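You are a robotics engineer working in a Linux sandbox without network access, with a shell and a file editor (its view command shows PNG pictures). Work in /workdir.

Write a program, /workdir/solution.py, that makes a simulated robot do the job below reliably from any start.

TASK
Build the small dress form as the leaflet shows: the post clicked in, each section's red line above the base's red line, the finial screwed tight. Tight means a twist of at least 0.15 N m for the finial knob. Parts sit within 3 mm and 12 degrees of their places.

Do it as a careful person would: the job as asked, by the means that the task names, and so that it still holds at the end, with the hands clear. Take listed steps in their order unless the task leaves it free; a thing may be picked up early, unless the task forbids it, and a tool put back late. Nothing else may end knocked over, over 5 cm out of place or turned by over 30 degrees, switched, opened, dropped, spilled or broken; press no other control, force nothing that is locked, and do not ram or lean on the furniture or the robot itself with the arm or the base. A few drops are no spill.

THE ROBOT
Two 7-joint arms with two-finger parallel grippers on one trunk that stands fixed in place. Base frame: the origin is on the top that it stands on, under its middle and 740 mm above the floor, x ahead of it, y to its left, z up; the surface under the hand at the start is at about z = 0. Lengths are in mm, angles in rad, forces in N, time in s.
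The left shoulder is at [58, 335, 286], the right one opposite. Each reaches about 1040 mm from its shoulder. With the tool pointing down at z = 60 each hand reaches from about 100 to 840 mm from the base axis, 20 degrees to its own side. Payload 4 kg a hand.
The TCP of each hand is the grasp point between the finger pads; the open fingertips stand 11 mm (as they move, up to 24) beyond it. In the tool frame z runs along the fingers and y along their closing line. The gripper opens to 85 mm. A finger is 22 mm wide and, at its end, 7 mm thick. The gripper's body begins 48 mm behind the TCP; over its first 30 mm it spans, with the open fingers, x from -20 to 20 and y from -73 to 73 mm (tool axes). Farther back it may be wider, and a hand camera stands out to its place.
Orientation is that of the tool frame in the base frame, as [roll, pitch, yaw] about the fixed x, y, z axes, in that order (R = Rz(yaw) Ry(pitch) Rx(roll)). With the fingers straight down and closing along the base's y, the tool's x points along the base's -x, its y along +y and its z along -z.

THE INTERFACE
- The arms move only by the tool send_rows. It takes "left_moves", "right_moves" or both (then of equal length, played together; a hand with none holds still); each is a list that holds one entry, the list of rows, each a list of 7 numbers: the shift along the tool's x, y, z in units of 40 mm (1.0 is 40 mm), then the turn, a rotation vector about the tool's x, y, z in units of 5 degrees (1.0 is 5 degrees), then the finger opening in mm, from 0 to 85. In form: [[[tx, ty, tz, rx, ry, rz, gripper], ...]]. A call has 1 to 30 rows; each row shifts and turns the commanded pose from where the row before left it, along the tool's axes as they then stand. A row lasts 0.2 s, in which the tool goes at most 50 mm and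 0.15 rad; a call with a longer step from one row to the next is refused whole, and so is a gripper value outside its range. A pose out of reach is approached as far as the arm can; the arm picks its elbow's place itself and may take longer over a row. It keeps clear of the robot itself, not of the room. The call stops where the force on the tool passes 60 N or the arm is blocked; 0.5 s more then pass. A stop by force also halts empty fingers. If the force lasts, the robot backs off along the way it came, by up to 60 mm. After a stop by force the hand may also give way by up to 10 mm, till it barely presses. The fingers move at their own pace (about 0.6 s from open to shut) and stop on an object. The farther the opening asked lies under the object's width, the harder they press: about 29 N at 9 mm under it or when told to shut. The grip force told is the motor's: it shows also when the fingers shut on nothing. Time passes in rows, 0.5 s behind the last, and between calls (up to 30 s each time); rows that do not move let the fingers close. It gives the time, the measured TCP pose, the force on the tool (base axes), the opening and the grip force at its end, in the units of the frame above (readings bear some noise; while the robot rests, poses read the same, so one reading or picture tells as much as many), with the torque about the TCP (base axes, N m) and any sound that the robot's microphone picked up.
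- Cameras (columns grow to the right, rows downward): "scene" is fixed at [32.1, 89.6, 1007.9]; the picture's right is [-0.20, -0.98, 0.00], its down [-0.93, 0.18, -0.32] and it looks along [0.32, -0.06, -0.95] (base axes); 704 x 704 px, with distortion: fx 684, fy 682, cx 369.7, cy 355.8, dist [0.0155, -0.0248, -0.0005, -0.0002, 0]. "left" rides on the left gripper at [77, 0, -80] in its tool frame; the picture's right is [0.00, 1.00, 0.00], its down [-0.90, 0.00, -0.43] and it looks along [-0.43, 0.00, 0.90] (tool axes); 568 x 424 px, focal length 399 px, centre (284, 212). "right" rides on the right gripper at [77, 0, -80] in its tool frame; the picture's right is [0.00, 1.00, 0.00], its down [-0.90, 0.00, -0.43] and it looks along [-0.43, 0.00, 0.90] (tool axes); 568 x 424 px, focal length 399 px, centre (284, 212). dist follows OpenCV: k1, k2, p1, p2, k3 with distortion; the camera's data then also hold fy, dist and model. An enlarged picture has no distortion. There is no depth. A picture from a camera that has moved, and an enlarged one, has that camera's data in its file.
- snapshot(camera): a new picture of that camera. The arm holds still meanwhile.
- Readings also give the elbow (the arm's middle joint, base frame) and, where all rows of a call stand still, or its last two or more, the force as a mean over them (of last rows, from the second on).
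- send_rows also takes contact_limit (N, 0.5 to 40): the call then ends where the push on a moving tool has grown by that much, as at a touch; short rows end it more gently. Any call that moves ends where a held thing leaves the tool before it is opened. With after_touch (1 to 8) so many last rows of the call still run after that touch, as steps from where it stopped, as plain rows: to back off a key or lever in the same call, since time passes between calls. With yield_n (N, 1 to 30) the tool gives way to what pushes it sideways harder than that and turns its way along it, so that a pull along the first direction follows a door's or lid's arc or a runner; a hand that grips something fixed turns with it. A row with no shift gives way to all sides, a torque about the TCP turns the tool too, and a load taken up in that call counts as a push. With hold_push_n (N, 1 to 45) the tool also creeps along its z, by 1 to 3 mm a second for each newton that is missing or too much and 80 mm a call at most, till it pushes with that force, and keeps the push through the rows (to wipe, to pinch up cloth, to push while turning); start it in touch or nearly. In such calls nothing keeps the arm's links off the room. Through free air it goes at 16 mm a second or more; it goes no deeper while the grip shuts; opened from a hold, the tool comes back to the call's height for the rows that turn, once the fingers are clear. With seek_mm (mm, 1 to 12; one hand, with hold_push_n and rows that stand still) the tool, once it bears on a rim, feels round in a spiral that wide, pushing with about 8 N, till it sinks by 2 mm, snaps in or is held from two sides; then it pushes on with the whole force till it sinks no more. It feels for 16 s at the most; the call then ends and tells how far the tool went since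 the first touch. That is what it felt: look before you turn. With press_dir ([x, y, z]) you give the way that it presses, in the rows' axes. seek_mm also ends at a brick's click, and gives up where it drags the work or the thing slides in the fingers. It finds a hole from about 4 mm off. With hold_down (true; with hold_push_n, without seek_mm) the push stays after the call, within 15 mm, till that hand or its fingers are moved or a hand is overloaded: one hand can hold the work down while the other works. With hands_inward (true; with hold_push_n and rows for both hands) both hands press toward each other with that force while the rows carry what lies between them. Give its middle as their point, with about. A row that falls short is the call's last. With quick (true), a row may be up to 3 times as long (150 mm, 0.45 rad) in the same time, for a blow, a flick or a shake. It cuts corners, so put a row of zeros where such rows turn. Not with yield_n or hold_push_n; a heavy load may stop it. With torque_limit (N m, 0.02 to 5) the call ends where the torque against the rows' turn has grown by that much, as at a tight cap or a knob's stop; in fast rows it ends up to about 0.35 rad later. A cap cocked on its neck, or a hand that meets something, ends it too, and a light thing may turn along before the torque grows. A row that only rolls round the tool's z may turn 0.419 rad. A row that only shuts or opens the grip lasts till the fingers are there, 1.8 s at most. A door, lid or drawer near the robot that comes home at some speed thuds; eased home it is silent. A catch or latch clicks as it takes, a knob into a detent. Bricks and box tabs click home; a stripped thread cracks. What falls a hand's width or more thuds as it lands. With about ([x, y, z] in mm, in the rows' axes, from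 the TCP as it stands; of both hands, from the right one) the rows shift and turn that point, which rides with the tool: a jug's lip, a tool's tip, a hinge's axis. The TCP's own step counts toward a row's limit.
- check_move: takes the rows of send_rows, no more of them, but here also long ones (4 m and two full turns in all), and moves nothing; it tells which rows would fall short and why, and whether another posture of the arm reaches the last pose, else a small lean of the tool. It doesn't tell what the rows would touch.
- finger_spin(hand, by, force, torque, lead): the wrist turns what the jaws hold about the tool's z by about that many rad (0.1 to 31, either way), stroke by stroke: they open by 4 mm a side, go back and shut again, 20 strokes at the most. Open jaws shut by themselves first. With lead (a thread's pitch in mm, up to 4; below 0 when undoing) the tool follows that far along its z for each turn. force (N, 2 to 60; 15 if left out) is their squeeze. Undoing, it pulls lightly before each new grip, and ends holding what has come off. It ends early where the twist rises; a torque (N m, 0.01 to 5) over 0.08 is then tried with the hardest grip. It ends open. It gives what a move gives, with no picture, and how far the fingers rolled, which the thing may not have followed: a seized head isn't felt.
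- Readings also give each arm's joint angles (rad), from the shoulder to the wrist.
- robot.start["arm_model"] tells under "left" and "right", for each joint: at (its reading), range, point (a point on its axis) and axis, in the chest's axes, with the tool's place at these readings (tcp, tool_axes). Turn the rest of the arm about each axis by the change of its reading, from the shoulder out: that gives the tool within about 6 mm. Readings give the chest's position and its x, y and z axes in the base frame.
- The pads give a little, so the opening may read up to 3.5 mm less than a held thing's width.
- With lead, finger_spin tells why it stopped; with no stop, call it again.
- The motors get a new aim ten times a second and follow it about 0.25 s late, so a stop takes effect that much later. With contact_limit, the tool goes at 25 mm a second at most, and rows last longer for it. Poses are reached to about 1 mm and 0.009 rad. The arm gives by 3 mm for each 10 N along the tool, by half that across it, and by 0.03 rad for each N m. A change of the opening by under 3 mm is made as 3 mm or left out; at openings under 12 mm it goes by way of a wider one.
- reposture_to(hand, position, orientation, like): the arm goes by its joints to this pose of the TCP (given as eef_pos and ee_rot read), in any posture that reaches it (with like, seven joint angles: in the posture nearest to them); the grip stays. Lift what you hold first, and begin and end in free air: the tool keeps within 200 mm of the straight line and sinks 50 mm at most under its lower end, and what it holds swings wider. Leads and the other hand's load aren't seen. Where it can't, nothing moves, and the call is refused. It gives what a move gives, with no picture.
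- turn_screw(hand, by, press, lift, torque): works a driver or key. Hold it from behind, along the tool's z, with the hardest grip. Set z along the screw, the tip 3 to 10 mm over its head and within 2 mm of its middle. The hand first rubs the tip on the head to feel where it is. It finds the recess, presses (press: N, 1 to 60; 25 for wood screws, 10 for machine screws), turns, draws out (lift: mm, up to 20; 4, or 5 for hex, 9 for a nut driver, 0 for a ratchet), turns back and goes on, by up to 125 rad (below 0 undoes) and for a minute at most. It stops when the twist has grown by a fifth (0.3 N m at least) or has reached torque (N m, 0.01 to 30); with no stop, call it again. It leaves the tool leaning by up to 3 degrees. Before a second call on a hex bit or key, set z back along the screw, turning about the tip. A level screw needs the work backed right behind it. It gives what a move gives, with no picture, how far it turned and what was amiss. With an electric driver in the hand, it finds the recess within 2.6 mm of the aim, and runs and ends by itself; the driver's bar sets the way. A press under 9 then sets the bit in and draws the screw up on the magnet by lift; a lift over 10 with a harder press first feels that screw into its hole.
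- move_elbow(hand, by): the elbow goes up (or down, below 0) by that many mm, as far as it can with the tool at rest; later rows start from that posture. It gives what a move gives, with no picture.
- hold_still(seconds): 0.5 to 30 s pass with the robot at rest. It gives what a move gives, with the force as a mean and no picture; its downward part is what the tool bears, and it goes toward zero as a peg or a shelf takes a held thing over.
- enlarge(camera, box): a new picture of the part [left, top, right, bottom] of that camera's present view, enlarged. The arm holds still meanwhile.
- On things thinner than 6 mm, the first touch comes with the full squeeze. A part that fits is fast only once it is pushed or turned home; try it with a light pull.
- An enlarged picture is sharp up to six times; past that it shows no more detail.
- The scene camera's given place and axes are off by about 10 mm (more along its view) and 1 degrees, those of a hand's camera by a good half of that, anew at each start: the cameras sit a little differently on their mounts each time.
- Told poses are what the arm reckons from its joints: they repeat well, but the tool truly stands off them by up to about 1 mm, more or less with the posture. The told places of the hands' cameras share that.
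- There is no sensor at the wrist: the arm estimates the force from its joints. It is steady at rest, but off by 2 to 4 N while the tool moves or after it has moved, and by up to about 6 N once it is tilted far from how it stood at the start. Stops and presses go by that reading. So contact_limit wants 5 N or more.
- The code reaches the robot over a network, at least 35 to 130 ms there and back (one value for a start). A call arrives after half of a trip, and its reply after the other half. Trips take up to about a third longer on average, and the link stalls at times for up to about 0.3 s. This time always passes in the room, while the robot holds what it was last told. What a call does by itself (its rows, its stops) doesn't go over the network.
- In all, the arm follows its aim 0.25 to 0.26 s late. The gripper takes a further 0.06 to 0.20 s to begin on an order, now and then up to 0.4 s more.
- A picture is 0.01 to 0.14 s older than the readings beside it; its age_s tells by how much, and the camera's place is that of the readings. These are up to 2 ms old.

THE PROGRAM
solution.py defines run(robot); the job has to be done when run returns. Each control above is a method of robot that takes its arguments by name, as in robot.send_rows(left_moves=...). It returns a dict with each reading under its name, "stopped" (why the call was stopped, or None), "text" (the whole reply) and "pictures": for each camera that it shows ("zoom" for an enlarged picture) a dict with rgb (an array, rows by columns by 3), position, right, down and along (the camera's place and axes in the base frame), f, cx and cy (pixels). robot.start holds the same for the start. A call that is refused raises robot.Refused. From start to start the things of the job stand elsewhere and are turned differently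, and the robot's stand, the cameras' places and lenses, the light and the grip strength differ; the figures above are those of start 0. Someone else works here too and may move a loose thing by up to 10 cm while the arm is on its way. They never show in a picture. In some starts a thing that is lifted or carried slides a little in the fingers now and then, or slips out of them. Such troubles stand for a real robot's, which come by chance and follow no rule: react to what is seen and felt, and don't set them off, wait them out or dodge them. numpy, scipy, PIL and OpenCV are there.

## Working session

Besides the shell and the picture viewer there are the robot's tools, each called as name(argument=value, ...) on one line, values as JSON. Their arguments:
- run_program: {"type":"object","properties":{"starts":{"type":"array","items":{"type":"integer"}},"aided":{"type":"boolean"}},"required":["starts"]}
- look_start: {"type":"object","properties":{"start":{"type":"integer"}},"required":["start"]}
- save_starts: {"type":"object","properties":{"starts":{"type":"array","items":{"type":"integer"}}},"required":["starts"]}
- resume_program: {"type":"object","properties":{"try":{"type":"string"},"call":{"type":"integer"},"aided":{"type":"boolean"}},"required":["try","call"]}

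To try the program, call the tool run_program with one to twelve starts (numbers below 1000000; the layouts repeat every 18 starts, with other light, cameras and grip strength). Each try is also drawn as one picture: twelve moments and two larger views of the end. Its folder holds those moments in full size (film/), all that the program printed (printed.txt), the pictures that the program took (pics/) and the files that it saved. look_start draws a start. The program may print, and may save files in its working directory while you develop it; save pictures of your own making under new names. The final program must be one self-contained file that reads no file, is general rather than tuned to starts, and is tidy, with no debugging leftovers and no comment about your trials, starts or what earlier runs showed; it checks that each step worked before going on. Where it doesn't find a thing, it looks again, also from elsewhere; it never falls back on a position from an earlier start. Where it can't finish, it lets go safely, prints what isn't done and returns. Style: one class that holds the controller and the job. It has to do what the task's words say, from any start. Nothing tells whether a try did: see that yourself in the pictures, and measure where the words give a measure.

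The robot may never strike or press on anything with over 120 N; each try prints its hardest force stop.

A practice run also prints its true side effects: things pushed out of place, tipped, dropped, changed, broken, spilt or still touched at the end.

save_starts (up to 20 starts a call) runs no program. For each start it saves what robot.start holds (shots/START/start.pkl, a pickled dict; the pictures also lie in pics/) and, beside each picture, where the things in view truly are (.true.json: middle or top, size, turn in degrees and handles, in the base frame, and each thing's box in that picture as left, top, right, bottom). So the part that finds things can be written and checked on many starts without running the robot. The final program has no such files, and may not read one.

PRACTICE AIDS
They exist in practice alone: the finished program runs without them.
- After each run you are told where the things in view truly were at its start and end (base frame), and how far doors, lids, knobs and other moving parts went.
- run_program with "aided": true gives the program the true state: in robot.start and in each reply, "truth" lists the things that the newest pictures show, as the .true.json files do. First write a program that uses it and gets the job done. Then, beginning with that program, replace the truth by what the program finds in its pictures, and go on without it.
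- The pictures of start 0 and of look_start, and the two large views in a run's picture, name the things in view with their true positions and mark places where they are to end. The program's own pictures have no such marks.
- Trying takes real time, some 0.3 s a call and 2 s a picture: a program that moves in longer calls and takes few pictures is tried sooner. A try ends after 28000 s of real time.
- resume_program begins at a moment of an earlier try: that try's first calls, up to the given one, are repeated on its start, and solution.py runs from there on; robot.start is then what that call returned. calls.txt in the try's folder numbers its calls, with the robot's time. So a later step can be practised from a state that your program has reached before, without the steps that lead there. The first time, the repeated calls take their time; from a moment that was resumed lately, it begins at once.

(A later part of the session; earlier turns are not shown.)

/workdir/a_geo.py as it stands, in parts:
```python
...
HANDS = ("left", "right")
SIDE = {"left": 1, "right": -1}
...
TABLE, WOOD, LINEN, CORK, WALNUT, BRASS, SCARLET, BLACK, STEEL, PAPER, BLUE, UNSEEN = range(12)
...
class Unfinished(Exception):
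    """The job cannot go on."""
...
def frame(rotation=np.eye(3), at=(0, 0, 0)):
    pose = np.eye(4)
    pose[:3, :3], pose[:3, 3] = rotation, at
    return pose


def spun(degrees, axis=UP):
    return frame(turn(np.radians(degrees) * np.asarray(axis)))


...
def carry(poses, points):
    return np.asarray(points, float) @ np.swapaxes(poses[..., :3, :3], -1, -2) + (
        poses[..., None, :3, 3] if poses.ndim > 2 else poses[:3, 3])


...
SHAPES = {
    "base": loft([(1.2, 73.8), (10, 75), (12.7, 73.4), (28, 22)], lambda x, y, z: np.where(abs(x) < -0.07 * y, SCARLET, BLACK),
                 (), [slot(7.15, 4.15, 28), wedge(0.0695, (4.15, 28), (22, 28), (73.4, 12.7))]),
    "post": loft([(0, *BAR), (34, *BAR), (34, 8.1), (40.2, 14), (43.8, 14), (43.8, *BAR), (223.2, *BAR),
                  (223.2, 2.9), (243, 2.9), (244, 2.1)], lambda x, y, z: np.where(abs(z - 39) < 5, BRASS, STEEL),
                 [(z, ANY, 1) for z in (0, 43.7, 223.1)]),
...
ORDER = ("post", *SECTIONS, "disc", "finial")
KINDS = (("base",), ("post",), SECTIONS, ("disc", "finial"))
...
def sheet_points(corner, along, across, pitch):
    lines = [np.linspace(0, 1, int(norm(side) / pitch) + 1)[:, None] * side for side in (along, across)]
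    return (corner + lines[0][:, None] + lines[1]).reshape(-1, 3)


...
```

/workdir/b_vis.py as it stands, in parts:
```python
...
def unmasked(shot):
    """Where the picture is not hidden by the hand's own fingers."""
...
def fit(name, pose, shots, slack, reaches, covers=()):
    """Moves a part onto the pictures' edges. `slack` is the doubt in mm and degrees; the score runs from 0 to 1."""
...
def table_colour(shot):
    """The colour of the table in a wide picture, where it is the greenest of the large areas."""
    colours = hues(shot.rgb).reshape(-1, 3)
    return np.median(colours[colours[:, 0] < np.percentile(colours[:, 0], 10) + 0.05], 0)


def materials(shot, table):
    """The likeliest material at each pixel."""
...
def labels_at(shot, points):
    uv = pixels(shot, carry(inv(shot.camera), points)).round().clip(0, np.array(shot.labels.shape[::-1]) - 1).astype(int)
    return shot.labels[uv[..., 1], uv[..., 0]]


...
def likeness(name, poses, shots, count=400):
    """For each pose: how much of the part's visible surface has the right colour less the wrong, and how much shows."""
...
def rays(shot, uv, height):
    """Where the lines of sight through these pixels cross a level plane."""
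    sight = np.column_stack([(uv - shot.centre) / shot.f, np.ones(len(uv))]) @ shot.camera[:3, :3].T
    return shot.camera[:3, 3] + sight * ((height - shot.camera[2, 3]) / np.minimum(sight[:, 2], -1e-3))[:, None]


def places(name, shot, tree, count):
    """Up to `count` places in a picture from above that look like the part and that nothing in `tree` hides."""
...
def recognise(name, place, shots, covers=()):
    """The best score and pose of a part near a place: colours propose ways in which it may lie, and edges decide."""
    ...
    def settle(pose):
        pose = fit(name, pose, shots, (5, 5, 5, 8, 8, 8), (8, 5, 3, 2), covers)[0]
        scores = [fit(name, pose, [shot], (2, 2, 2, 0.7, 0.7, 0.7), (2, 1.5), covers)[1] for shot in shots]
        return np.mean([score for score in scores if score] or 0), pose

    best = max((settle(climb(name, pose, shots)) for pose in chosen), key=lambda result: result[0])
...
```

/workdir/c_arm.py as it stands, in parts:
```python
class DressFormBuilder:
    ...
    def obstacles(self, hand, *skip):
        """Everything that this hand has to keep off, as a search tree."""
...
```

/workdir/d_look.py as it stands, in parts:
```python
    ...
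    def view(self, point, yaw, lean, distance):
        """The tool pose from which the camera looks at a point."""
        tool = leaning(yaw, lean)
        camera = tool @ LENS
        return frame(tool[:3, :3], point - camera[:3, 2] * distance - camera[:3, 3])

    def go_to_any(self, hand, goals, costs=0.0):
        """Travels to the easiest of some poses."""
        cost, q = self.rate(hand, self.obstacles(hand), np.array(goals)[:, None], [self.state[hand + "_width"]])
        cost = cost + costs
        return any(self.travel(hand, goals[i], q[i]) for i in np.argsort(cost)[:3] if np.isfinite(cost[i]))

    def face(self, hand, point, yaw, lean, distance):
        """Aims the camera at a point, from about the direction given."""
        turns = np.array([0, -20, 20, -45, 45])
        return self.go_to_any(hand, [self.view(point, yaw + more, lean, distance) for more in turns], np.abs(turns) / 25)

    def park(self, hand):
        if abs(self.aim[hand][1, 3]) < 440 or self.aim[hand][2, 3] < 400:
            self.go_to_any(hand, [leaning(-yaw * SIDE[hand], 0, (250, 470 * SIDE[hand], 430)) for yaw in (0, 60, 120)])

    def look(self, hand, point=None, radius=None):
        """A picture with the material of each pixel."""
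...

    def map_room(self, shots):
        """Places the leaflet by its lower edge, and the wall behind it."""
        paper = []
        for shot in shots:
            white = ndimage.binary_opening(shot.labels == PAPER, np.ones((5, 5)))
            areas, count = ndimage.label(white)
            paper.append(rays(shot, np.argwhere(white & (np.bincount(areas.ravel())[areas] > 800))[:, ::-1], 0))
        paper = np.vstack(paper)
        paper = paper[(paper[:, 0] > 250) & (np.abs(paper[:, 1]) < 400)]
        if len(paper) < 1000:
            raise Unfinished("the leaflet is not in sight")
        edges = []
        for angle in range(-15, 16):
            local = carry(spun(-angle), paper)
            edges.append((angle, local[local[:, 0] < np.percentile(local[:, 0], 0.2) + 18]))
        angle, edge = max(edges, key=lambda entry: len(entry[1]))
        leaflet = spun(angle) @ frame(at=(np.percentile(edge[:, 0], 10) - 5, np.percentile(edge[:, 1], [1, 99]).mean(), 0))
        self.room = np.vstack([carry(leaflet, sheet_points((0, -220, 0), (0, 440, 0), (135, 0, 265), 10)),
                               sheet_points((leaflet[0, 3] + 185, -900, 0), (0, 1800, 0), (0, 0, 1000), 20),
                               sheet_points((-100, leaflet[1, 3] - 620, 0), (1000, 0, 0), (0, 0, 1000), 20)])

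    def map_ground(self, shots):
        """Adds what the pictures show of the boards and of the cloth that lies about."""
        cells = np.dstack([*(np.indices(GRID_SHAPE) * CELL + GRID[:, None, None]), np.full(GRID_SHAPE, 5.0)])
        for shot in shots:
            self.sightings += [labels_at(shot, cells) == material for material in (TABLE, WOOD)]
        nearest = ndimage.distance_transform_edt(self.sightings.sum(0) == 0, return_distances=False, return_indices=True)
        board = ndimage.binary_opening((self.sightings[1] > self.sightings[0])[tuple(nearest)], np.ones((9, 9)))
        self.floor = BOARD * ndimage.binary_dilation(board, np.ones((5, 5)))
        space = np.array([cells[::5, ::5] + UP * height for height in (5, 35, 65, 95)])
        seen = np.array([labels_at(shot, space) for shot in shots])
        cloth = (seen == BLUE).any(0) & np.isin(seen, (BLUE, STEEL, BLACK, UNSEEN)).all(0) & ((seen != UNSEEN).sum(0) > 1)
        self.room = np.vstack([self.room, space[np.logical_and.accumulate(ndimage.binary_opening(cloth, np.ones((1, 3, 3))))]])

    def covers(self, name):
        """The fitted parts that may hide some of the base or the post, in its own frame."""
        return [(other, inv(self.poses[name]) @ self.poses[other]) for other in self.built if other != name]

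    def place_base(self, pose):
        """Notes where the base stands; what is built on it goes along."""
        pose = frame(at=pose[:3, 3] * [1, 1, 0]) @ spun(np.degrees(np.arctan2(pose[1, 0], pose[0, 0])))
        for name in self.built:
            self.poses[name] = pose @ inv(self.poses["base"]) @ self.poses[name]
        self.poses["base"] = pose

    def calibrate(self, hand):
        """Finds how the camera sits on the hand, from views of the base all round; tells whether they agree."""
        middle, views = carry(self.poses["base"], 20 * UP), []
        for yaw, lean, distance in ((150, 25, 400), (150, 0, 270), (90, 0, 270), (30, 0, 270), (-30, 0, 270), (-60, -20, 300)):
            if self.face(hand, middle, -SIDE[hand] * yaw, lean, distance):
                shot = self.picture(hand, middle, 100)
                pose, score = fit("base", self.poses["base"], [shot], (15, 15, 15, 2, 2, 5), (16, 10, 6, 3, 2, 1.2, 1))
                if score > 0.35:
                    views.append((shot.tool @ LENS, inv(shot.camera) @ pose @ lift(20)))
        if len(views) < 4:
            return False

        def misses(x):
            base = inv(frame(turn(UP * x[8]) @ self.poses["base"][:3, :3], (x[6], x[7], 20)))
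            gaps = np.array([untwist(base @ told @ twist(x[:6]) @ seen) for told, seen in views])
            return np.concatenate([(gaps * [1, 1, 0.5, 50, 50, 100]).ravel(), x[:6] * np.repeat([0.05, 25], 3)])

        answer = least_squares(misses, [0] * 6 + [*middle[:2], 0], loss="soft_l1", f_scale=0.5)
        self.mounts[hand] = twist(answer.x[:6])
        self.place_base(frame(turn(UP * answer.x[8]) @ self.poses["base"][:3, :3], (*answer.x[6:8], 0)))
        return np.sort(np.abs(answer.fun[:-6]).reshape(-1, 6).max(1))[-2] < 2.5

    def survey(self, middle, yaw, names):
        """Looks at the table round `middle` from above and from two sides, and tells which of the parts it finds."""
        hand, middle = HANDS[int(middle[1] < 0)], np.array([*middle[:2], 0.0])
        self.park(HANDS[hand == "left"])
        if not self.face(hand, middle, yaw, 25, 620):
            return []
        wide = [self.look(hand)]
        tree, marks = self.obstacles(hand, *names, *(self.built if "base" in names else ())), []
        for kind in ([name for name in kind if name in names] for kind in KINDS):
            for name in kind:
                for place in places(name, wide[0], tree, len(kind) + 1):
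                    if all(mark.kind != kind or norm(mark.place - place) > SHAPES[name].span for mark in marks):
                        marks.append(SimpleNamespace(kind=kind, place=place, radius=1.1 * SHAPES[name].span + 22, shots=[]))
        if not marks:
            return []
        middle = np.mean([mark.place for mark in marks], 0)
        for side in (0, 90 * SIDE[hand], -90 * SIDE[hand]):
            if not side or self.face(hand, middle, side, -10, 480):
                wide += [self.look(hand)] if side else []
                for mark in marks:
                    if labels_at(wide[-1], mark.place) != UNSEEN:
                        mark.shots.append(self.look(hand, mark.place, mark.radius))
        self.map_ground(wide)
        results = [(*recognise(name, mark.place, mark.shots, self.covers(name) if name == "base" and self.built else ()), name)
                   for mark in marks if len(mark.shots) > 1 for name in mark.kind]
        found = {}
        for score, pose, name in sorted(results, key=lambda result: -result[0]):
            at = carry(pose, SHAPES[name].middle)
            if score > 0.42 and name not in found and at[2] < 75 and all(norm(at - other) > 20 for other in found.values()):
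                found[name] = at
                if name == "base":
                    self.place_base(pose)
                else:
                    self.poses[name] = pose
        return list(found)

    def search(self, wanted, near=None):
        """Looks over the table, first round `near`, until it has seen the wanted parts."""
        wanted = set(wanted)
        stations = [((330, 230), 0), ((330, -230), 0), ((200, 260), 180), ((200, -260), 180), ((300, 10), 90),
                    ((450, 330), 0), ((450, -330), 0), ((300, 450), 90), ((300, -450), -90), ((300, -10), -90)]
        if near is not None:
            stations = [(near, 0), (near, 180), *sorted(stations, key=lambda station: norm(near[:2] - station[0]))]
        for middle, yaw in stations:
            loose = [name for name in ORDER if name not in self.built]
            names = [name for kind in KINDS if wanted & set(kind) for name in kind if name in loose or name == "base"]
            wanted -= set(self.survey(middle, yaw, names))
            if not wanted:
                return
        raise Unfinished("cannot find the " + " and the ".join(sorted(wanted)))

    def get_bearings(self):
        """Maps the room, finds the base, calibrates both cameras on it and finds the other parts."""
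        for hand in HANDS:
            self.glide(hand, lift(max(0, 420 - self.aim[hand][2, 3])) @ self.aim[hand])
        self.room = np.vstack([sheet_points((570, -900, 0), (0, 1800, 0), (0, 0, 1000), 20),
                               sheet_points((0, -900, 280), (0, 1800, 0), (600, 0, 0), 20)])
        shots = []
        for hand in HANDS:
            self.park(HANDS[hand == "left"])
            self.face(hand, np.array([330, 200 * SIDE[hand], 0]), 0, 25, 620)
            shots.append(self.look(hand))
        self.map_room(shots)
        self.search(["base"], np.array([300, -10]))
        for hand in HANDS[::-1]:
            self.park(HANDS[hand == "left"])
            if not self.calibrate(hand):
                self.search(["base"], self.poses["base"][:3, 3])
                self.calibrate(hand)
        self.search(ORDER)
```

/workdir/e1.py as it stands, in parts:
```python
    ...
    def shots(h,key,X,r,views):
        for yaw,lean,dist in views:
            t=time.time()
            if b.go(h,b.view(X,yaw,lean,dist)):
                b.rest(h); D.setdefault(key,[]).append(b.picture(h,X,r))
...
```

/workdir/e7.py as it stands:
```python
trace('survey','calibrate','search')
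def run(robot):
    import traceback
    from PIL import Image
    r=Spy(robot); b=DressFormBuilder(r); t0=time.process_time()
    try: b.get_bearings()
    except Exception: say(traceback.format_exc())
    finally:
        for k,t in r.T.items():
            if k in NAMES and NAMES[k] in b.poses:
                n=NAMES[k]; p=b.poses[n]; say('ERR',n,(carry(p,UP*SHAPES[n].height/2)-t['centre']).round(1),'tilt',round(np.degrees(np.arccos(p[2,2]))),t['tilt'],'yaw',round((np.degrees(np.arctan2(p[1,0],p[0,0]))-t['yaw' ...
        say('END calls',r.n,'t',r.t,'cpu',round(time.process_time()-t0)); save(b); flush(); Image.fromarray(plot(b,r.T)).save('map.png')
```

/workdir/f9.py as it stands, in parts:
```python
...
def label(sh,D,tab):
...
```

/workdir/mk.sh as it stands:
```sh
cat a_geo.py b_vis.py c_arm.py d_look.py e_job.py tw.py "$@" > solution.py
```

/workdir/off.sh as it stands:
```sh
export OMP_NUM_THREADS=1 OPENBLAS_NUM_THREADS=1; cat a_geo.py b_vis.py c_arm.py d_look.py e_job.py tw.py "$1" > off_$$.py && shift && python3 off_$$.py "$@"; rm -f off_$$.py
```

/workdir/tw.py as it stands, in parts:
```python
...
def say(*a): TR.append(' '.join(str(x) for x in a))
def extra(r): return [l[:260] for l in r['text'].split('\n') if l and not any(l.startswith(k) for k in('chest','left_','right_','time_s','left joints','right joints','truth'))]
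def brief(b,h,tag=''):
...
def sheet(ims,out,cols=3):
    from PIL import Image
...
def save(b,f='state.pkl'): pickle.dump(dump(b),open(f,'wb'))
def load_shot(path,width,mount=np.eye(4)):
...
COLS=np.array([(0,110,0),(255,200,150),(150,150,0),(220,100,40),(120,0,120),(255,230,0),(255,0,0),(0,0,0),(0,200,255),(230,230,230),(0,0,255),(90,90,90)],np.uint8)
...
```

run_program(starts=[0,3,8,14], aided=true)

```text
start 0: the program ran to its end; ended at 183 s after 101 calls; force stops 0; side effects: none; picture: runs/023_start0/film.png
truly, at the start (base frame, mm): dress form base middle [397.0, 10.0, 14.0], turned 89.0 degrees; hip section middle [248.0, 357.0, 31.0], turned 27.0 degrees; waist section middle [417.0, 219.0, 32.0], turned -106.0 degrees; bust section middle [292.0, 233.0, 30.0], turned 61.0 degrees; shoulder section middle [490.0, 341.0, 30.0], turned 113.0 degrees; neck disc middle [276.0, -205.0, 14.0], turned 70.0 degrees; form post middle [407.0, -278.0, 27.0], turned -1.0 degrees; finial knob middle [332.0, -269.0, 22.0], turned 151.0 degrees; torso parts board middle [363.0, 288.0, 5.0], turned -91.0 degrees; dress form leaflet middle [608.0, -21.0, 133.0], turned -87.0 degrees; blue sample shorts middle [350.0, 543.0, 31.0], its own corners (two of the hem, then the upper outer ends) [[308.0, 503.0, 1.0], [435.0, 531.0, 2.0], [400.0, 580.0, 2.0], [264.0, 590.0, 1.0]], the middle of its top edge [353.0, 651.0, 4.0], 23% lying open; post parts board middle [362.0, -277.0, 14.0], turned -91.0 degrees
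truly, at the end (base frame, mm): dress form base middle [397.0, 10.0, 14.0], turned 89.0 degrees; hip section middle [248.0, 357.0, 31.0], turned 27.0 degrees; waist section middle [417.0, 219.0, 32.0], turned -106.0 degrees; bust section middle [292.0, 233.0, 30.0], turned 61.0 degrees; shoulder section middle [490.0, 341.0, 30.0], turned 113.0 degrees; neck disc middle [276.0, -205.0, 14.0], turned 70.0 degrees; form post middle [407.0, -278.0, 27.0], turned -1.0 degrees; finial knob middle [332.0, -269.0, 22.0], turned 151.0 degrees; dress form leaflet middle [608.0, -21.0, 133.0], turned -87.0 degrees; post parts board middle [362.0, -277.0, 14.0], turned -91.0 degrees; blue sample shorts middle [350.0, 543.0, 31.0], its own corners (two of the hem, then the upper outer ends) [[308.0, 503.0, 1.0], [435.0, 531.0, 2.0], [400.0, 580.0, 2.0], [264.0, 590.0, 1.0]], the middle of its top edge [353.0, 651.0, 4.0], 23% lying open

start 3: the program ran to its end; ended at 275 s after 146 calls; force stops 0; side effects: none; picture: runs/023_start3/film.png
truly, at the start (base frame, mm): dress form base middle [221.0, -95.0, 14.0], turned 166.0 degrees; hip section middle [214.0, 281.0, 32.0], turned -2.0 degrees; waist section middle [316.0, 118.0, 32.0], turned -99.0 degrees; bust section middle [201.0, 90.0, 30.0], turned -25.0 degrees; shoulder section middle [351.0, 247.0, 33.0], turned 17.0 degrees; neck disc middle [212.0, -306.0, 14.0], turned 145.0 degrees; form post middle [275.0, -344.0, 27.0], turned 1.0 degrees; dress form leaflet middle [484.0, -108.0, 133.0], turned -88.0 degrees; torso parts board middle [252.0, 160.0, 5.0], turned -90.0 degrees; post parts board middle [230.0, -345.0, 14.0], turned -89.0 degrees
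truly, at the end (base frame, mm): dress form base middle [221.0, -95.0, 14.0], turned 166.0 degrees; hip section middle [214.0, 281.0, 32.0], turned -2.0 degrees; waist section middle [316.0, 118.0, 32.0], turned -99.0 degrees; bust section middle [201.0, 90.0, 30.0], turned -25.0 degrees; shoulder section middle [351.0, 247.0, 33.0], turned 17.0 degrees; neck disc middle [212.0, -306.0, 14.0], turned 145.0 degrees; form post middle [275.0, -344.0, 27.0], turned 1.0 degrees; finial knob middle [171.0, -444.0, 22.0], turned 145.0 degrees; post parts board middle [230.0, -345.0, 14.0], turned -89.0 degrees; dress form leaflet middle [484.0, -108.0, 133.0], turned -88.0 degrees; blue sample shorts middle [249.0, 443.0, 31.0], its own corners (two of the hem, then the upper outer ends) [[208.0, 403.0, 1.0], [335.0, 431.0, 2.0], [300.0, 480.0, 2.0], [164.0, 490.0, 1.0]], the middle of its top edge [253.0, 551.0, 4.0], 23% lying open

start 8: the program ran to its end; ended at 202 s after 82 calls; force stops 0; side effects: none; picture: runs/023_start8/film.png
truly, at the start (base frame, mm): dress form base middle [215.0, 55.0, 14.0], turned 165.0 degrees; hip section middle [187.0, 439.0, 32.0], turned -38.0 degrees; waist section middle [332.0, 260.0, 32.0], turned 20.0 degrees; bust section middle [200.0, 261.0, 30.0], turned -29.0 degrees; shoulder section middle [410.0, 388.0, 24.0], turned 141.0 degrees; neck disc middle [218.0, -160.0, 14.0], turned -104.0 degrees; form post middle [297.0, -190.0, 27.0], turned 0.0 degrees; finial knob middle [158.0, -173.0, 22.0], turned -118.0 degrees; dress form leaflet middle [514.0, 76.0, 133.0], turned -89.0 degrees; post parts board middle [252.0, -190.0, 14.0], turned -90.0 degrees; torso parts board middle [256.0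, 329.0, 5.0], turned -94.0 degrees; blue sample shorts middle [250.0, 593.0, 31.0], its own corners (two of the hem, then the upper outer ends) [[208.0, 553.0, 1.0], [335.0, 581.0, 2.0], [300.0, 630.0, 2.0], [164.0, 640.0, 1.0]], the middle of its top edge [253.0, 701.0, 4.0], 23% lying open
truly, at the end (base frame, mm): dress form base middle [215.0, 55.0, 14.0], turned 165.0 degrees; hip section middle [187.0, 439.0, 32.0], turned -38.0 degrees; waist section middle [332.0, 260.0, 32.0], turned 20.0 degrees; bust section middle [200.0, 261.0, 30.0], turned -29.0 degrees; shoulder section middle [410.0, 388.0, 24.0], turned 141.0 degrees; neck disc middle [218.0, -160.0, 14.0], turned -104.0 degrees; form post middle [297.0, -190.0, 27.0], turned 0.0 degrees; finial knob middle [158.0, -173.0, 22.0], turned -118.0 degrees

start 14: the program ran to its end; ended at 160 s after 85 calls; force stops 0; side effects: none; picture: runs/023_start14/film.png
truly, at the start (base frame, mm): dress form base middle [353.0, -133.0, 14.0], turned -17.0 degrees; hip section middle [427.0, 158.0, 32.0], turned 17.0 degrees; waist section middle [269.0, 115.0, 32.0], turned -170.0 degrees; bust section middle [319.0, 210.0, 30.0], turned 166.0 degrees; shoulder section middle [459.0, 252.0, 32.0], turned -173.0 degrees; form post middle [390.0, -387.0, 27.0], turned 3.0 degrees; dress form leaflet middle [605.0, -136.0, 133.0], turned -90.0 degrees; torso parts board middle [340.0, 128.0, 5.0], turned -92.0 degrees; post parts board middle [345.0, -389.0, 14.0], turned -87.0 degrees; blue sample shorts middle [349.0, 393.0, 31.0], its own corners (two of the hem, then the upper outer ends) [[308.0, 353.0, 1.0], [435.0, 381.0, 2.0], [400.0, 430.0, 2.0], [264.0, 440.0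, 1.0]], the middle of its top edge [353.0, 501.0, 4.0], 23% lying open
truly, at the end (base frame, mm): dress form base middle [353.0, -133.0, 14.0], turned -17.0 degrees; hip section middle [427.0, 158.0, 32.0], turned 17.0 degrees; waist section middle [269.0, 115.0, 32.0], turned -170.0 degrees; bust section middle [319.0, 210.0, 30.0], turned 166.0 degrees; shoulder section middle [459.0, 252.0, 32.0], turned -173.0 degrees; neck disc middle [248.0, -347.0, 14.0], turned 108.0 degrees; form post middle [390.0, -387.0, 27.0], turned 3.0 degrees; finial knob middle [259.0, -474.0, 22.0], turned 165.0 degrees; post parts board middle [345.0, -389.0, 14.0], turned -87.0 degrees; dress form leaflet middle [605.0, -136.0, 133.0], turned -90.0 degrees; blue sample shorts middle [349.0, 393.0, 31.0], its own corners (two of the hem, then the upper outer ends) [[308.0, 353.0, 1.0], [435.0, 381.0, 2.0], [400.0, 430.0, 2.0], [264.0, 440.0, 1.0]], the middle of its top edge [353.0, 501.0, 4.0], 23% lying open
```

```bash
cd /workdir; cat runs/023_start3/trace.txt | cut -c1-150; for n in 0 8 14; do grep -v 'rec ' runs/023_start$n/trace.txt | cut -c1-150; done; python3 - <<'E'
from PIL import Image
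import numpy as np
I=[np.array(Image.open(f'runs/023_start{n}/map.png')) for n in (0,3,8,14)]
Image.fromarray(np.vstack([np.hstack(I[:2]),np.hstack(I[2:])])).save('v/a.png')
E
```

```text
     ! 1 1.2 send_rows ['head pan, tilt: [-0.175, 1.201]']
     ! 2 2.8 send_rows ['head pan, tilt: [-0.175, 1.201]']
     ! 3 7.0 reposture_to ['head pan, tilt: [-0.175, 1.201]']
     ! 4 12.0 reposture_to ['head pan, tilt: [-0.175, 1.201]']
     ! 5 17.0 reposture_to ['head pan, tilt: [-0.175, 1.201]']
     ! 7 20.9 reposture_to ['head pan, tilt: [-0.175, 1.201]']
     ! 8 25.9 reposture_to ['head pan, tilt: [-0.175, 1.201]']
     ! 9 30.9 reposture_to ['head pan, tilt: [-0.175, 1.201]']
[10 t31] search ['base'] [300 -10]
[10 t31] survey [300 -10] 0 ['base']
     ! 11 35.3 reposture_to ['head pan, tilt: [-0.175, 1.201]']
     ! 14 41.0 reposture_to ['head pan, tilt: [-0.175, 1.201]']
     ! 17 45.3 reposture_to ['head pan, tilt: [-0.175, 1.201]']
     ! 18 48.5 reposture_to ['head pan, tilt: [-0.175, 1.201]']
   -> survey []
[20 t48] survey [300 -10] 180 ['base']
     ! 21 54.5 reposture_to ['head pan, tilt: [-0.175, 1.201]']
     ! 24 60.5 reposture_to ['head pan, tilt: [-0.175, 1.201]']
     ! 25 65.5 reposture_to ['head pan, tilt: [-0.175, 1.201]']
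     ! 28 69.5 reposture_to ['head pan, tilt: [-0.175, 1.201]']
     ! 29 72.7 reposture_to ['head pan, tilt: [-0.175, 1.201]']
   -> survey []
[31 t73] survey (300, -10) -90 ['base']
   -> survey []
[31 t73] survey (300, 10) 90 ['base']
     ! 32 76.8 reposture_to ['head pan, tilt: [-0.175, 1.201]']
     ! 33 79.0 reposture_to ['head pan, tilt: [-0.175, 1.201]']
   -> survey []
[33 t79] survey (330, -230) 0 ['base']
     ! 34 82.2 reposture_to ['head pan, tilt: [-0.175, 1.201]']
     ! 37 87.3 reposture_to ['head pan, tilt: [-0.175, 1.201]']
     ! 40 91.8 reposture_to ['head pan, tilt: [-0.175, 1.201]']
     ! 41 95.3 reposture_to ['head pan, tilt: [-0.175, 1.201]']
   -> survey []
[43 t95] survey (330, 230) 0 ['base']
     ! 44 99.7 reposture_to ['head pan, tilt: [-0.175, 1.201]']
     ! 45 102.2 reposture_to ['head pan, tilt: [-0.175, 1.201]']
     ! 46 105.1 reposture_to ['head pan, tilt: [-0.175, 1.201]']
     ! 49 109.6 reposture_to ['head pan, tilt: [-0.175, 1.201]']
     ! 50 113.2 reposture_to ['head pan, tilt: [-0.175, 1.201]']
   -> survey []
[52 t113] survey (200, -260) 180 ['base']
     ! 53 119.5 reposture_to ['head pan, tilt: [-0.175, 1.201]']
     ! 54 124.1 reposture_to ['head pan, tilt: [-0.175, 1.201]']
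   -> survey []
[54 t124] survey (200, 260) 180 ['base']
   -> survey []
[54 t124] survey (450, -330) 0 ['base']
     ! 55 126.6 reposture_to ['head pan, tilt: [-0.175, 1.201]']
   -> survey []
[56 t127] survey (450, 330) 0 ['base']
     ! 57 129.3 reposture_to ['head pan, tilt: [-0.175, 1.201]']
     ! 58 131.6 reposture_to ['head pan, tilt: [-0.175, 1.201]']
     ! 61 136.3 reposture_to ['head pan, tilt: [-0.175, 1.201]']
     ! 62 140.1 reposture_to ['head pan, tilt: [-0.175, 1.201]']
    rec base 2 0.67 [227.  -94.4  22. ] tilt 1.0 yaw 166.7
   -> survey ['base']
     ! 65 146.2 reposture_to ['head pan, tilt: [-0.175, 1.201]']
     ! 66 150.8 reposture_to ['head pan, tilt: [-0.175, 1.201]']
[66 t151] calibrate right
     ! 67 153.9 reposture_to ['head pan, tilt: [-0.175, 1.201]']
     ! 68 157.1 reposture_to ['head pan, tilt: [-0.175, 1.201]']
     ! 70 160.3 reposture_to ['head pan, tilt: [-0.175, 1.201]']
     ! 72 164.2 reposture_to ['head pan, tilt: [-0.175, 1.201]']
     ! 74 167.6 reposture_to ['head pan, tilt: [-0.175, 1.201]']
     ! 76 171.1 reposture_to ['head pan, tilt: [-0.175, 1.201]']
     ! 78 173.4 reposture_to ['head pan, tilt: [-0.175, 1.201]']
   -> calibrate True
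     ! 80 178.5 reposture_to ['head pan, tilt: [-0.175, 1.201]']
[80 t178] calibrate left
     ! 81 180.9 reposture_to ['head pan, tilt: [-0.175, 1.201]']
     ! 82 183.2 reposture_to ['head pan, tilt: [-0.175, 1.201]']
     ! 84 186.0 reposture_to ['head pan, tilt: [-0.175, 1.201]']
     ! 86 189.6 reposture_to ['head pan, tilt: [-0.175, 1.201]']
     ! 88 193.1 reposture_to ['head pan, tilt: [-0.175, 1.201]']
     ! 90 196.8 reposture_to ['head pan, tilt: [-0.175, 1.201]']
     ! 92 199.2 reposture_to ['head pan, tilt: [-0.175, 1.201]']
   -> calibrate True
[93 t199] search ('post', 'hip', 'waist', 'bust', 'shoulder', 'disc', 'finial')
[93 t199] survey (330, 230) 0 ['post', 'hip', 'waist', 'bust', 'shoulder', 'disc', 'finial']
     ! 94 203.3 reposture_to ['head pan, tilt: [-0.175, 1.201]']
     ! 102 210.2 reposture_to ['head pan, tilt: [-0.175, 1.201]']
     ! 108 215.2 reposture_to ['head pan, tilt: [-0.175, 1.201]']
     ! 109 219.1 reposture_to ['head pan, tilt: [-0.175, 1.201]']
    rec hip 3 0.7 [214.2 280.2  31.1] tilt 0.1 yaw -2.1
    rec waist 3 0.44 [214.4 280.5  30.8] tilt 179.2 yaw 177.6
    rec bust 3 0.34 [215.  280.6  32. ] tilt 1.7 yaw -3.5
    rec shoulder 3 0.61 [351.2 248.   32.7] tilt 0.4 yaw 16.9
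    rec waist 3 0.65 [316.6 118.   29.4] tilt 0.1 yaw -99.1
    rec bust 3 0.41 [317.  117.8  30.3] tilt 178.7 yaw 83.3
    rec waist 2 0.39 [202.8  92.   26.4] tilt 178.9 yaw 156.1
    rec bust 2 0.66 [203.   91.8  27.2] tilt 0.2 yaw -25.5
    rec shoulder 2 0.43 [202.7  91.6  24.2] tilt 179.8 yaw 156.0
   -> survey ['hip', 'bust', 'waist', 'shoulder']
[115 t219] survey (330, -230) 0 ['post', 'disc', 'finial']
     ! 116 236.0 reposture_to ['head pan, tilt: [-0.175, 1.201]']
     ! 117 239.3 reposture_to ['head pan, tilt: [-0.175, 1.201]']
     ! 121 244.1 reposture_to ['head pan, tilt: [-0.175, 1.201]']
     ! 125 247.8 reposture_to ['head pan, tilt: [-0.175, 1.201]']
     ! 126 250.5 reposture_to ['head pan, tilt: [-0.175, 1.201]']
    rec post 3 0.59 [ 274.1 -343.2   27.3] tilt 90.1 yaw -178.6
    rec disc 3 0.87 [ 210.3 -305.8   14.7] tilt 0.6 yaw 73.6
    rec finial 3 0.35 [ 210.5 -305.9   14. ] tilt 16.7 yaw 68.7
   -> survey ['disc', 'post']
[129 t250] survey (200, 260) 180 ['disc', 'finial']
     ! 130 257.5 reposture_to ['head pan, tilt: [-0.175, 1.201]']
   -> survey []
[130 t258] survey (200, -260) 180 ['disc', 'finial']
   -> survey []
[130 t258] survey (300, 10) 90 ['disc', 'finial']
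   -> survey []
[130 t258] survey (450, 330) 0 ['disc', 'finial']
     ! 131 260.0 reposture_to ['head pan, tilt: [-0.175, 1.201]']
   -> survey []
[132 t260] survey (450, -330) 0 ['disc', 'finial']
     ! 133 262.9 reposture_to ['head pan, tilt: [-0.175, 1.201]']
     ! 134 265.2 reposture_to ['head pan, tilt: [-0.175, 1.201]']
     ! 138 268.4 reposture_to ['head pan, tilt: [-0.175, 1.201]']
     ! 142 272.0 reposture_to ['head pan, tilt: [-0.175, 1.201]']
     ! 143 274.3 reposture_to ['head pan, tilt: [-0.175, 1.201]']
    rec disc 3 0.89 [ 210.7 -305.6   15.2] tilt 0.3 yaw -89.9
    rec finial 3 0.34 [ 210.9 -305.3   16.1] tilt 4.5 yaw 92.4
    rec finial 3 0.86 [ 170.7 -442.9   22.9] tilt 93.5 yaw -125.0
   -> survey ['disc', 'finial']
ERR base [ 0.3 -0.1  0. ] tilt 0 0 yaw 0
ERR hip [ 0.2 -0.8 -0.9] tilt 0 0 yaw 0
ERR waist [ 0.6 -0.  -2.6] tilt 0 0 yaw 0
ERR bust [ 2.   1.8 -2.8] tilt 0 0 yaw -1
ERR shoulder [ 0.2  1.  -0.3] tilt 0 0 yaw 0
ERR disc [-1.3  0.4  1.2] tilt 0 0 yaw 
ERR post [-0.9  0.8  0.3] tilt 90 90 yaw 
ERR finial [-0.3  1.1  0.9] tilt 93 93 yaw 
END calls 146 t 274.3 cpu 47
[11 t28] search ['base'] [300 -10]
[11 t28] survey [300 -10] 0 ['base']
   -> survey []
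[21 t48] survey [300 -10] 180 ['base']
   -> survey ['base']
[35 t80] calibrate right
   -> calibrate True
[49 t108] calibrate left
   -> calibrate True
[62 t129] search ('post', 'hip', 'waist', 'bust', 'shoulder', 'disc', 'finial')
[62 t129] survey (330, 230) 0 ['post', 'hip', 'waist', 'bust', 'shoulder', 'disc', 'finial']
   -> survey ['hip', 'bust', 'shoulder', 'waist', 'disc']
[83 t149] survey (330, -230) 0 ['post', 'disc', 'finial']
   -> survey ['disc', 'finial', 'post']
ERR base [ 0.6 -0.1  0. ] tilt 0 0 yaw -1
ERR hip [ 2.5  0.8 -2.1] tilt 13 13 yaw 0
ERR waist [ 0.5  0.2 -1.2] tilt 1 0 yaw 2
ERR bust [-1.1  2.2 -1.5] tilt 1 0 yaw 0
ERR shoulder [ 2.5  0.9 -1.7] tilt 13 12 yaw 0
ERR disc [-0.3 -0.8  0.1] tilt 1 0 yaw 
ERR post [ 0.9 -1.2 -1. ] tilt 90 90 yaw 
ERR finial [ 0.5 -0.8  0.6] tilt 93 93 yaw 
END calls 101 t 182.1 cpu 36
[11 t31] search ['base'] [300 -10]
[11 t31] survey [300 -10] 0 ['base']
   -> survey []
[21 t50] survey [300 -10] 180 ['base']
   -> survey []
[30 t71] survey (300, -10) -90 ['base']
   -> survey []
[30 t71] survey (300, 10) 90 ['base']
   -> survey []
[34 t86] survey (330, -230) 0 ['base']
   -> survey []
[48 t109] survey (330, 230) 0 ['base']
   -> survey []
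[60 t134] survey (200, -260) 180 ['base']
   -> survey []
[62 t142] survey (200, 260) 180 ['base']
   -> survey []
[62 t142] survey (450, -330) 0 ['base']
   -> survey []
[68 t156] survey (450, 330) 0 ['base']
   -> survey []
[74 t173] survey (300, -450) -90 ['base']
   -> survey []
[78 t186] survey (300, 450) 90 ['base']
   -> survey []
Traceback (most recent call last):
  File "solution.py", line 1008, in run
    try: b.get_bearings()
         ~~~~~~~~~~~~~~^^
  File "solution.py", line 899, in get_bearings
    self.search(["base"], np.array([300, -10]))
    ~~~~~~~~~~~^^^^^^^^^^^^^^^^^^^^^^^^^^^^^^^^
  File "solution.py", line 980, in w
    say(f'[{s.robot.n} t{s.robot.t:.0f}]',_n,*map(show,a)); r=_f(s,*a,**k)
                                                              ~~^^^^^^^^^^
  File "solution.py", line 885, in search
    raise Unfinished("cannot find the " + " and the ".join(sorted(wanted)))
<run_path>.Unfinished: cannot find the base

END calls 82 t 201.5 cpu 19
[10 t32] search ['base'] [300 -10]
[10 t32] survey [300 -10] 0 ['base']
   -> survey ['base']
[20 t48] calibrate right
   -> calibrate True
[34 t79] calibrate left
   -> calibrate True
[47 t100] search ('post', 'hip', 'waist', 'bust', 'shoulder', 'disc', 'finial')
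[47 t100] survey (330, 230) 0 ['post', 'hip', 'waist', 'bust', 'shoulder', 'disc', 'finial']
   -> survey ['hip', 'bust', 'waist', 'shoulder']
[69 t120] survey (330, -230) 0 ['post', 'disc', 'finial']
   -> survey ['disc', 'finial', 'post']
ERR base [ 0.8 -1.1 -0. ] tilt 0 0 yaw 1
ERR hip [ 0.9 -2.6  0.4] tilt 1 0 yaw -1
ERR waist [ 2.7 -1.5  0.1] tilt 1 0 yaw 0
ERR bust [ 1.4 -3.9 -0.1] tilt 1 0 yaw -1
ERR shoulder [ 0.6 -1.7  1. ] tilt 12 13 yaw -2
ERR post [ 0.3  0.7 -0.5] tilt 90 90 yaw 
ERR disc [0.4 0.2 0.2] tilt 1 0 yaw 
ERR finial [0.3 1.2 0.9] tilt 93 93 yaw 
END calls 85 t 158.6 cpu 38
```

View /workdir/v/a.png

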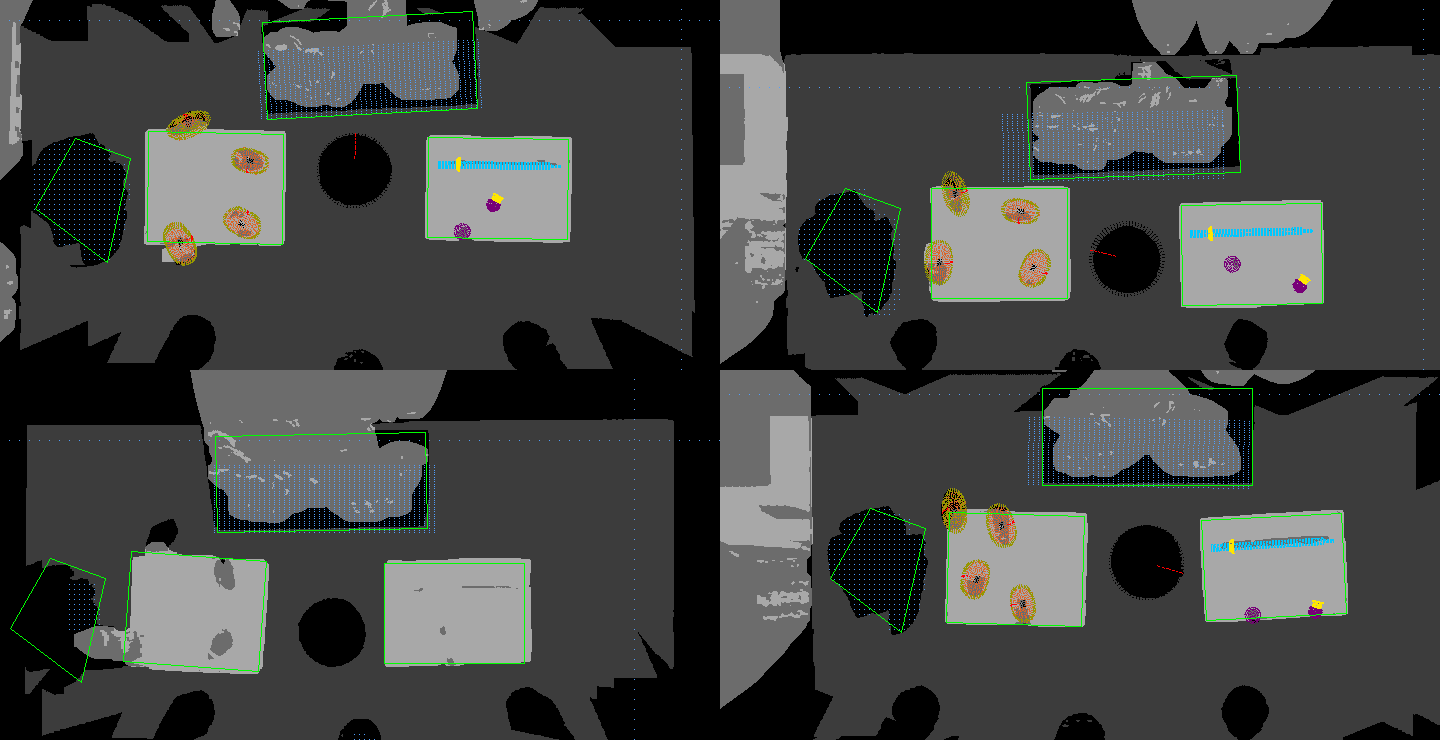

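```bash
cd /workdir; sed -i "s/'right joints','truth')/'right joints','truth','head pan')/" tw.py; ls runs/023_start3/pics | head -8; cat > f11.py <<'E'
import glob
ims=[]
for n in (3,14):
    for h in HANDS:
        f=sorted(x for x in glob.glob(f'runs/023_start{n}/pics/*_{h}.png') if not x.split('/')[-1].startswith('000'))[0]; s=load_shot(f[:-4],85); ims+=[s.rgb,COLS[np.where(unmasked(s),materials(s,table_colour(s)),UNSEEN)]]
sheet([cv2.resize(i,(380,284),interpolation=cv2.INTER_AREA) for i in ims],'v/a.png',4)
E
sh off.sh f11.py
```

```text
000_left.json
000_left.png
000_right.json
000_right.png
000_scene.json
000_scene.png
008_left.json
008_left.png
```

View /workdir/v/a.png

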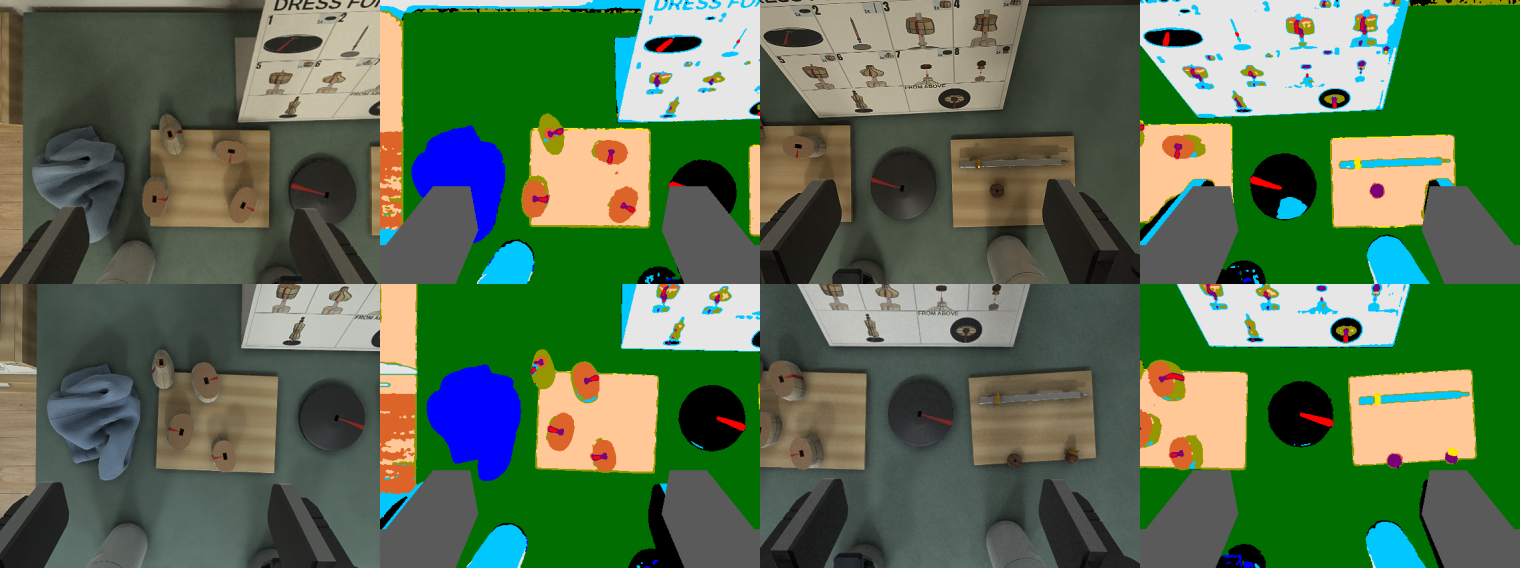

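```bash
cd /workdir; python3 - <<'E'
s=open('d_look.py').read()
a=s.index('    def map_room'); b=s.index('    def map_ground')
s=s[:a]+'''    def map_room(self, shots):
        """Places the leaflet, which leans back from its lower edge, and keeps the arms off the walls round it."""
        sheets = []
        for shot in shots:
            areas = ndimage.label(ndimage.binary_opening(np.isin(shot.labels, (PAPER, STEEL)), np.ones((7, 7))))[0]
            white = np.bincount(areas.ravel(), (shot.labels == PAPER).ravel()) > 1500
            paper = rays(shot, np.argwhere(white[areas] & (areas > 0))[:, ::-1], 0)
            paper = paper[(paper[:, 0] > 280) & (np.abs(paper[:, 1]) < 420)]
            if len(paper) > 1000:
                turned = {angle: carry(spun(-angle), paper) for angle in range(-12, 13)}
                edges = {angle: points[points[:, 0] < np.percentile(points[:, 0], 0.2) + 15] for angle, points in turned.items()}
                angle = max(edges, key=lambda angle: len(edges[angle]))
                x, y, _ = edges[angle].T
                sheet = sheet_points((np.percentile(x, 10) - 4, y.min() - 8, 0), (0, np.ptp(y) + 16, 0), (135, 0, 265), 10)
                sheets.append(carry(spun(angle), sheet))
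        if not sheets:
            raise Unfinished("the leaflet is not in sight")
        leaflet = np.vstack(sheets)
        self.room = np.vstack([leaflet, sheet_points((leaflet[:, 0].mean() + 120, -900, 0), (0, 1800, 0), (0, 0, 1000), 20),
                               sheet_points((-100, min(leaflet[:, 1].min() - 400, -600), 0), (1000, 0, 0), (0, 0, 1000), 20)])

'''+s[b:]
s=s.replace('''        turns = np.array([0, -20, 20, -45, 45])
        return self.go_to_any(hand, [self.view(point, yaw + more, lean, distance) for more in turns], np.abs(turns) / 25)
''','''        ways = np.array(list(itertools.product((0, -20, 20, -45, 45, -75, 75), (0, -10, 10))))
        goals = [self.view(point, yaw + more, lean + up, distance) for more, up in ways]
        return self.go_to_any(hand, goals, np.abs(ways) @ (0.04, 0.1))
''')
a=s.index('    def survey'); b=s.index('    def search')
s=s[:a]+'''    def survey(self, middle, yaw, names):
        """Looks at the table round `middle` from above and from two sides, and tells which of the parts it finds."""
        hand = HANDS[int(middle[1] < 0)]
        self.park(HANDS[hand == "left"])
        if not self.face(hand, np.array([*middle[:2], 0.0]), yaw, 25, 620):
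            return []
        wide = [self.look(hand)]
        tree, marks = self.obstacles(hand, *names, *(self.built if "base" in names else ())), []
        for kind in ([name for name in kind if name in names] for kind in KINDS):
            for name in kind:
                for place in places(name, wide[0], tree, len(kind) + 1):
                    if all(mark.kind != kind or norm(mark.place - place) > SHAPES[name].span for mark in marks):
                        radius = 1.1 * SHAPES[name].span + 22
                        marks.append(SimpleNamespace(kind=kind, place=place, radius=radius, shots=[self.look(hand, place, radius)]))
        if marks and "base" not in names:
            for side in (90 * SIDE[hand], -90 * SIDE[hand]):
                if self.face(hand, np.mean([mark.place for mark in marks], 0), side, -10, 480):
                    wide.append(self.look(hand))
                    for mark in marks:
                        if labels_at(wide[-1], mark.place) != UNSEEN:
                            mark.shots.append(self.look(hand, mark.place, mark.radius))
            self.map_ground(wide)
        results = [(*recognise(name, mark.place, mark.shots, self.covers(name)), name) for mark in marks for name in mark.kind]
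        found = {}
        for score, pose, name in sorted(results, key=lambda result: -result[0]):
            at = carry(pose, SHAPES[name].middle)
            if score > 0.42 and name not in found and at[2] < 75 and all(norm(at - other) > 20 for other in found.values()):
                found[name] = at
                self.place(name, pose)
        return list(found)

'''+s[b:]
s=s.replace('''        return [(other, inv(self.poses[name]) @ self.poses[other]) for other in self.built if other != name]

    def place_base(self, pose):
        """Notes where the base stands; what is built on it goes along."""
        pose = frame(at=pose[:3, 3] * [1, 1, 0]) @ spun(np.degrees(np.arctan2(pose[1, 0], pose[0, 0])))
        for name in self.built:
            self.poses[name] = pose @ inv(self.poses["base"]) @ self.poses[name]
        self.poses["base"] = pose
''','''        fitted = self.built if name in ("base", *self.built) else []
        return [(other, inv(self.poses[name]) @ self.poses[other]) for other in fitted if other != name]

    def place(self, name, pose):
        """Notes where a part is. The base stands level, and what is built on it goes along."""
        if name == "base":
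            pose = frame(at=pose[:3, 3] * [1, 1, 0]) @ spun(np.degrees(np.arctan2(pose[1, 0], pose[0, 0])))
            self.poses.update({other: pose @ relative for other, relative in self.covers(name)})
        self.poses[name] = pose
''').replace("self.place_base(frame(","self.place(\"base\", frame(").replace('The fitted parts that may hide some of the base or the post, in its own frame.','The other fitted parts, which may hide some of this one, in its own frame.')
s=s.replace("stations = [((330, 230), 0), ((330, -230), 0), ((200, 260), 180), ((200, -260), 180), ((300, 10), 90),\n                    ((450, 330), 0), ((450, -330), 0), ((300, 450), 90), ((300, -450), -90), ((300, -10), -90)]",
"stations = [((x, side * y), side * yaw) for x, y, yaw in ((310, 240, 0), (260, 380, -60), (400, 330, 0), (270, 60, -90))\n                    for side in (1, -1)]")
s=s.replace('''            stations = [(near, 0), (near, 180), *sorted(stations, key=lambda station: norm(near[:2] - station[0]))]''','''            near = np.clip(near[:2], (260, -420), (420, 420))
            stations = [(near, 0), (near, -90 * np.sign(near[1])), *sorted(stations, key=lambda station: norm(near - station[0]))]''')
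s=s.replace('''                self.calibrate(hand)
        self.search(ORDER)''','''                self.calibrate(hand)
        for hand, shot in zip(HANDS, shots):
            shot.camera = shot.camera @ self.mounts[hand]
        self.map_room(shots)
        self.search(ORDER)''')
open('d_look.py','w').write(s)
s=open('b_vis.py').read()
s=s.replace('''        return np.mean([score for score in scores if score] or 0), pose
''','''        (gain,), (shown,) = likeness(name, pose[None], shots, 1500)
        return np.mean([score for score in scores if score] or 0) * (gain > 0.2 * shown), pose
''').replace('''        pose = fit(name, pose, shots, (5, 5, 5, 8, 8, 8), (8, 5, 3, 2), covers)[0]''','''        pose = fit(name, pose, shots, (5, 5, 5, *[2 if name == "base" else 8] * 2, 8), (8, 5, 3, 2), covers)[0]''')
open('b_vis.py','w').write(s)
E
sh mk.sh e7.py; python3 -c "import solution"
```

```text
(no output)
```

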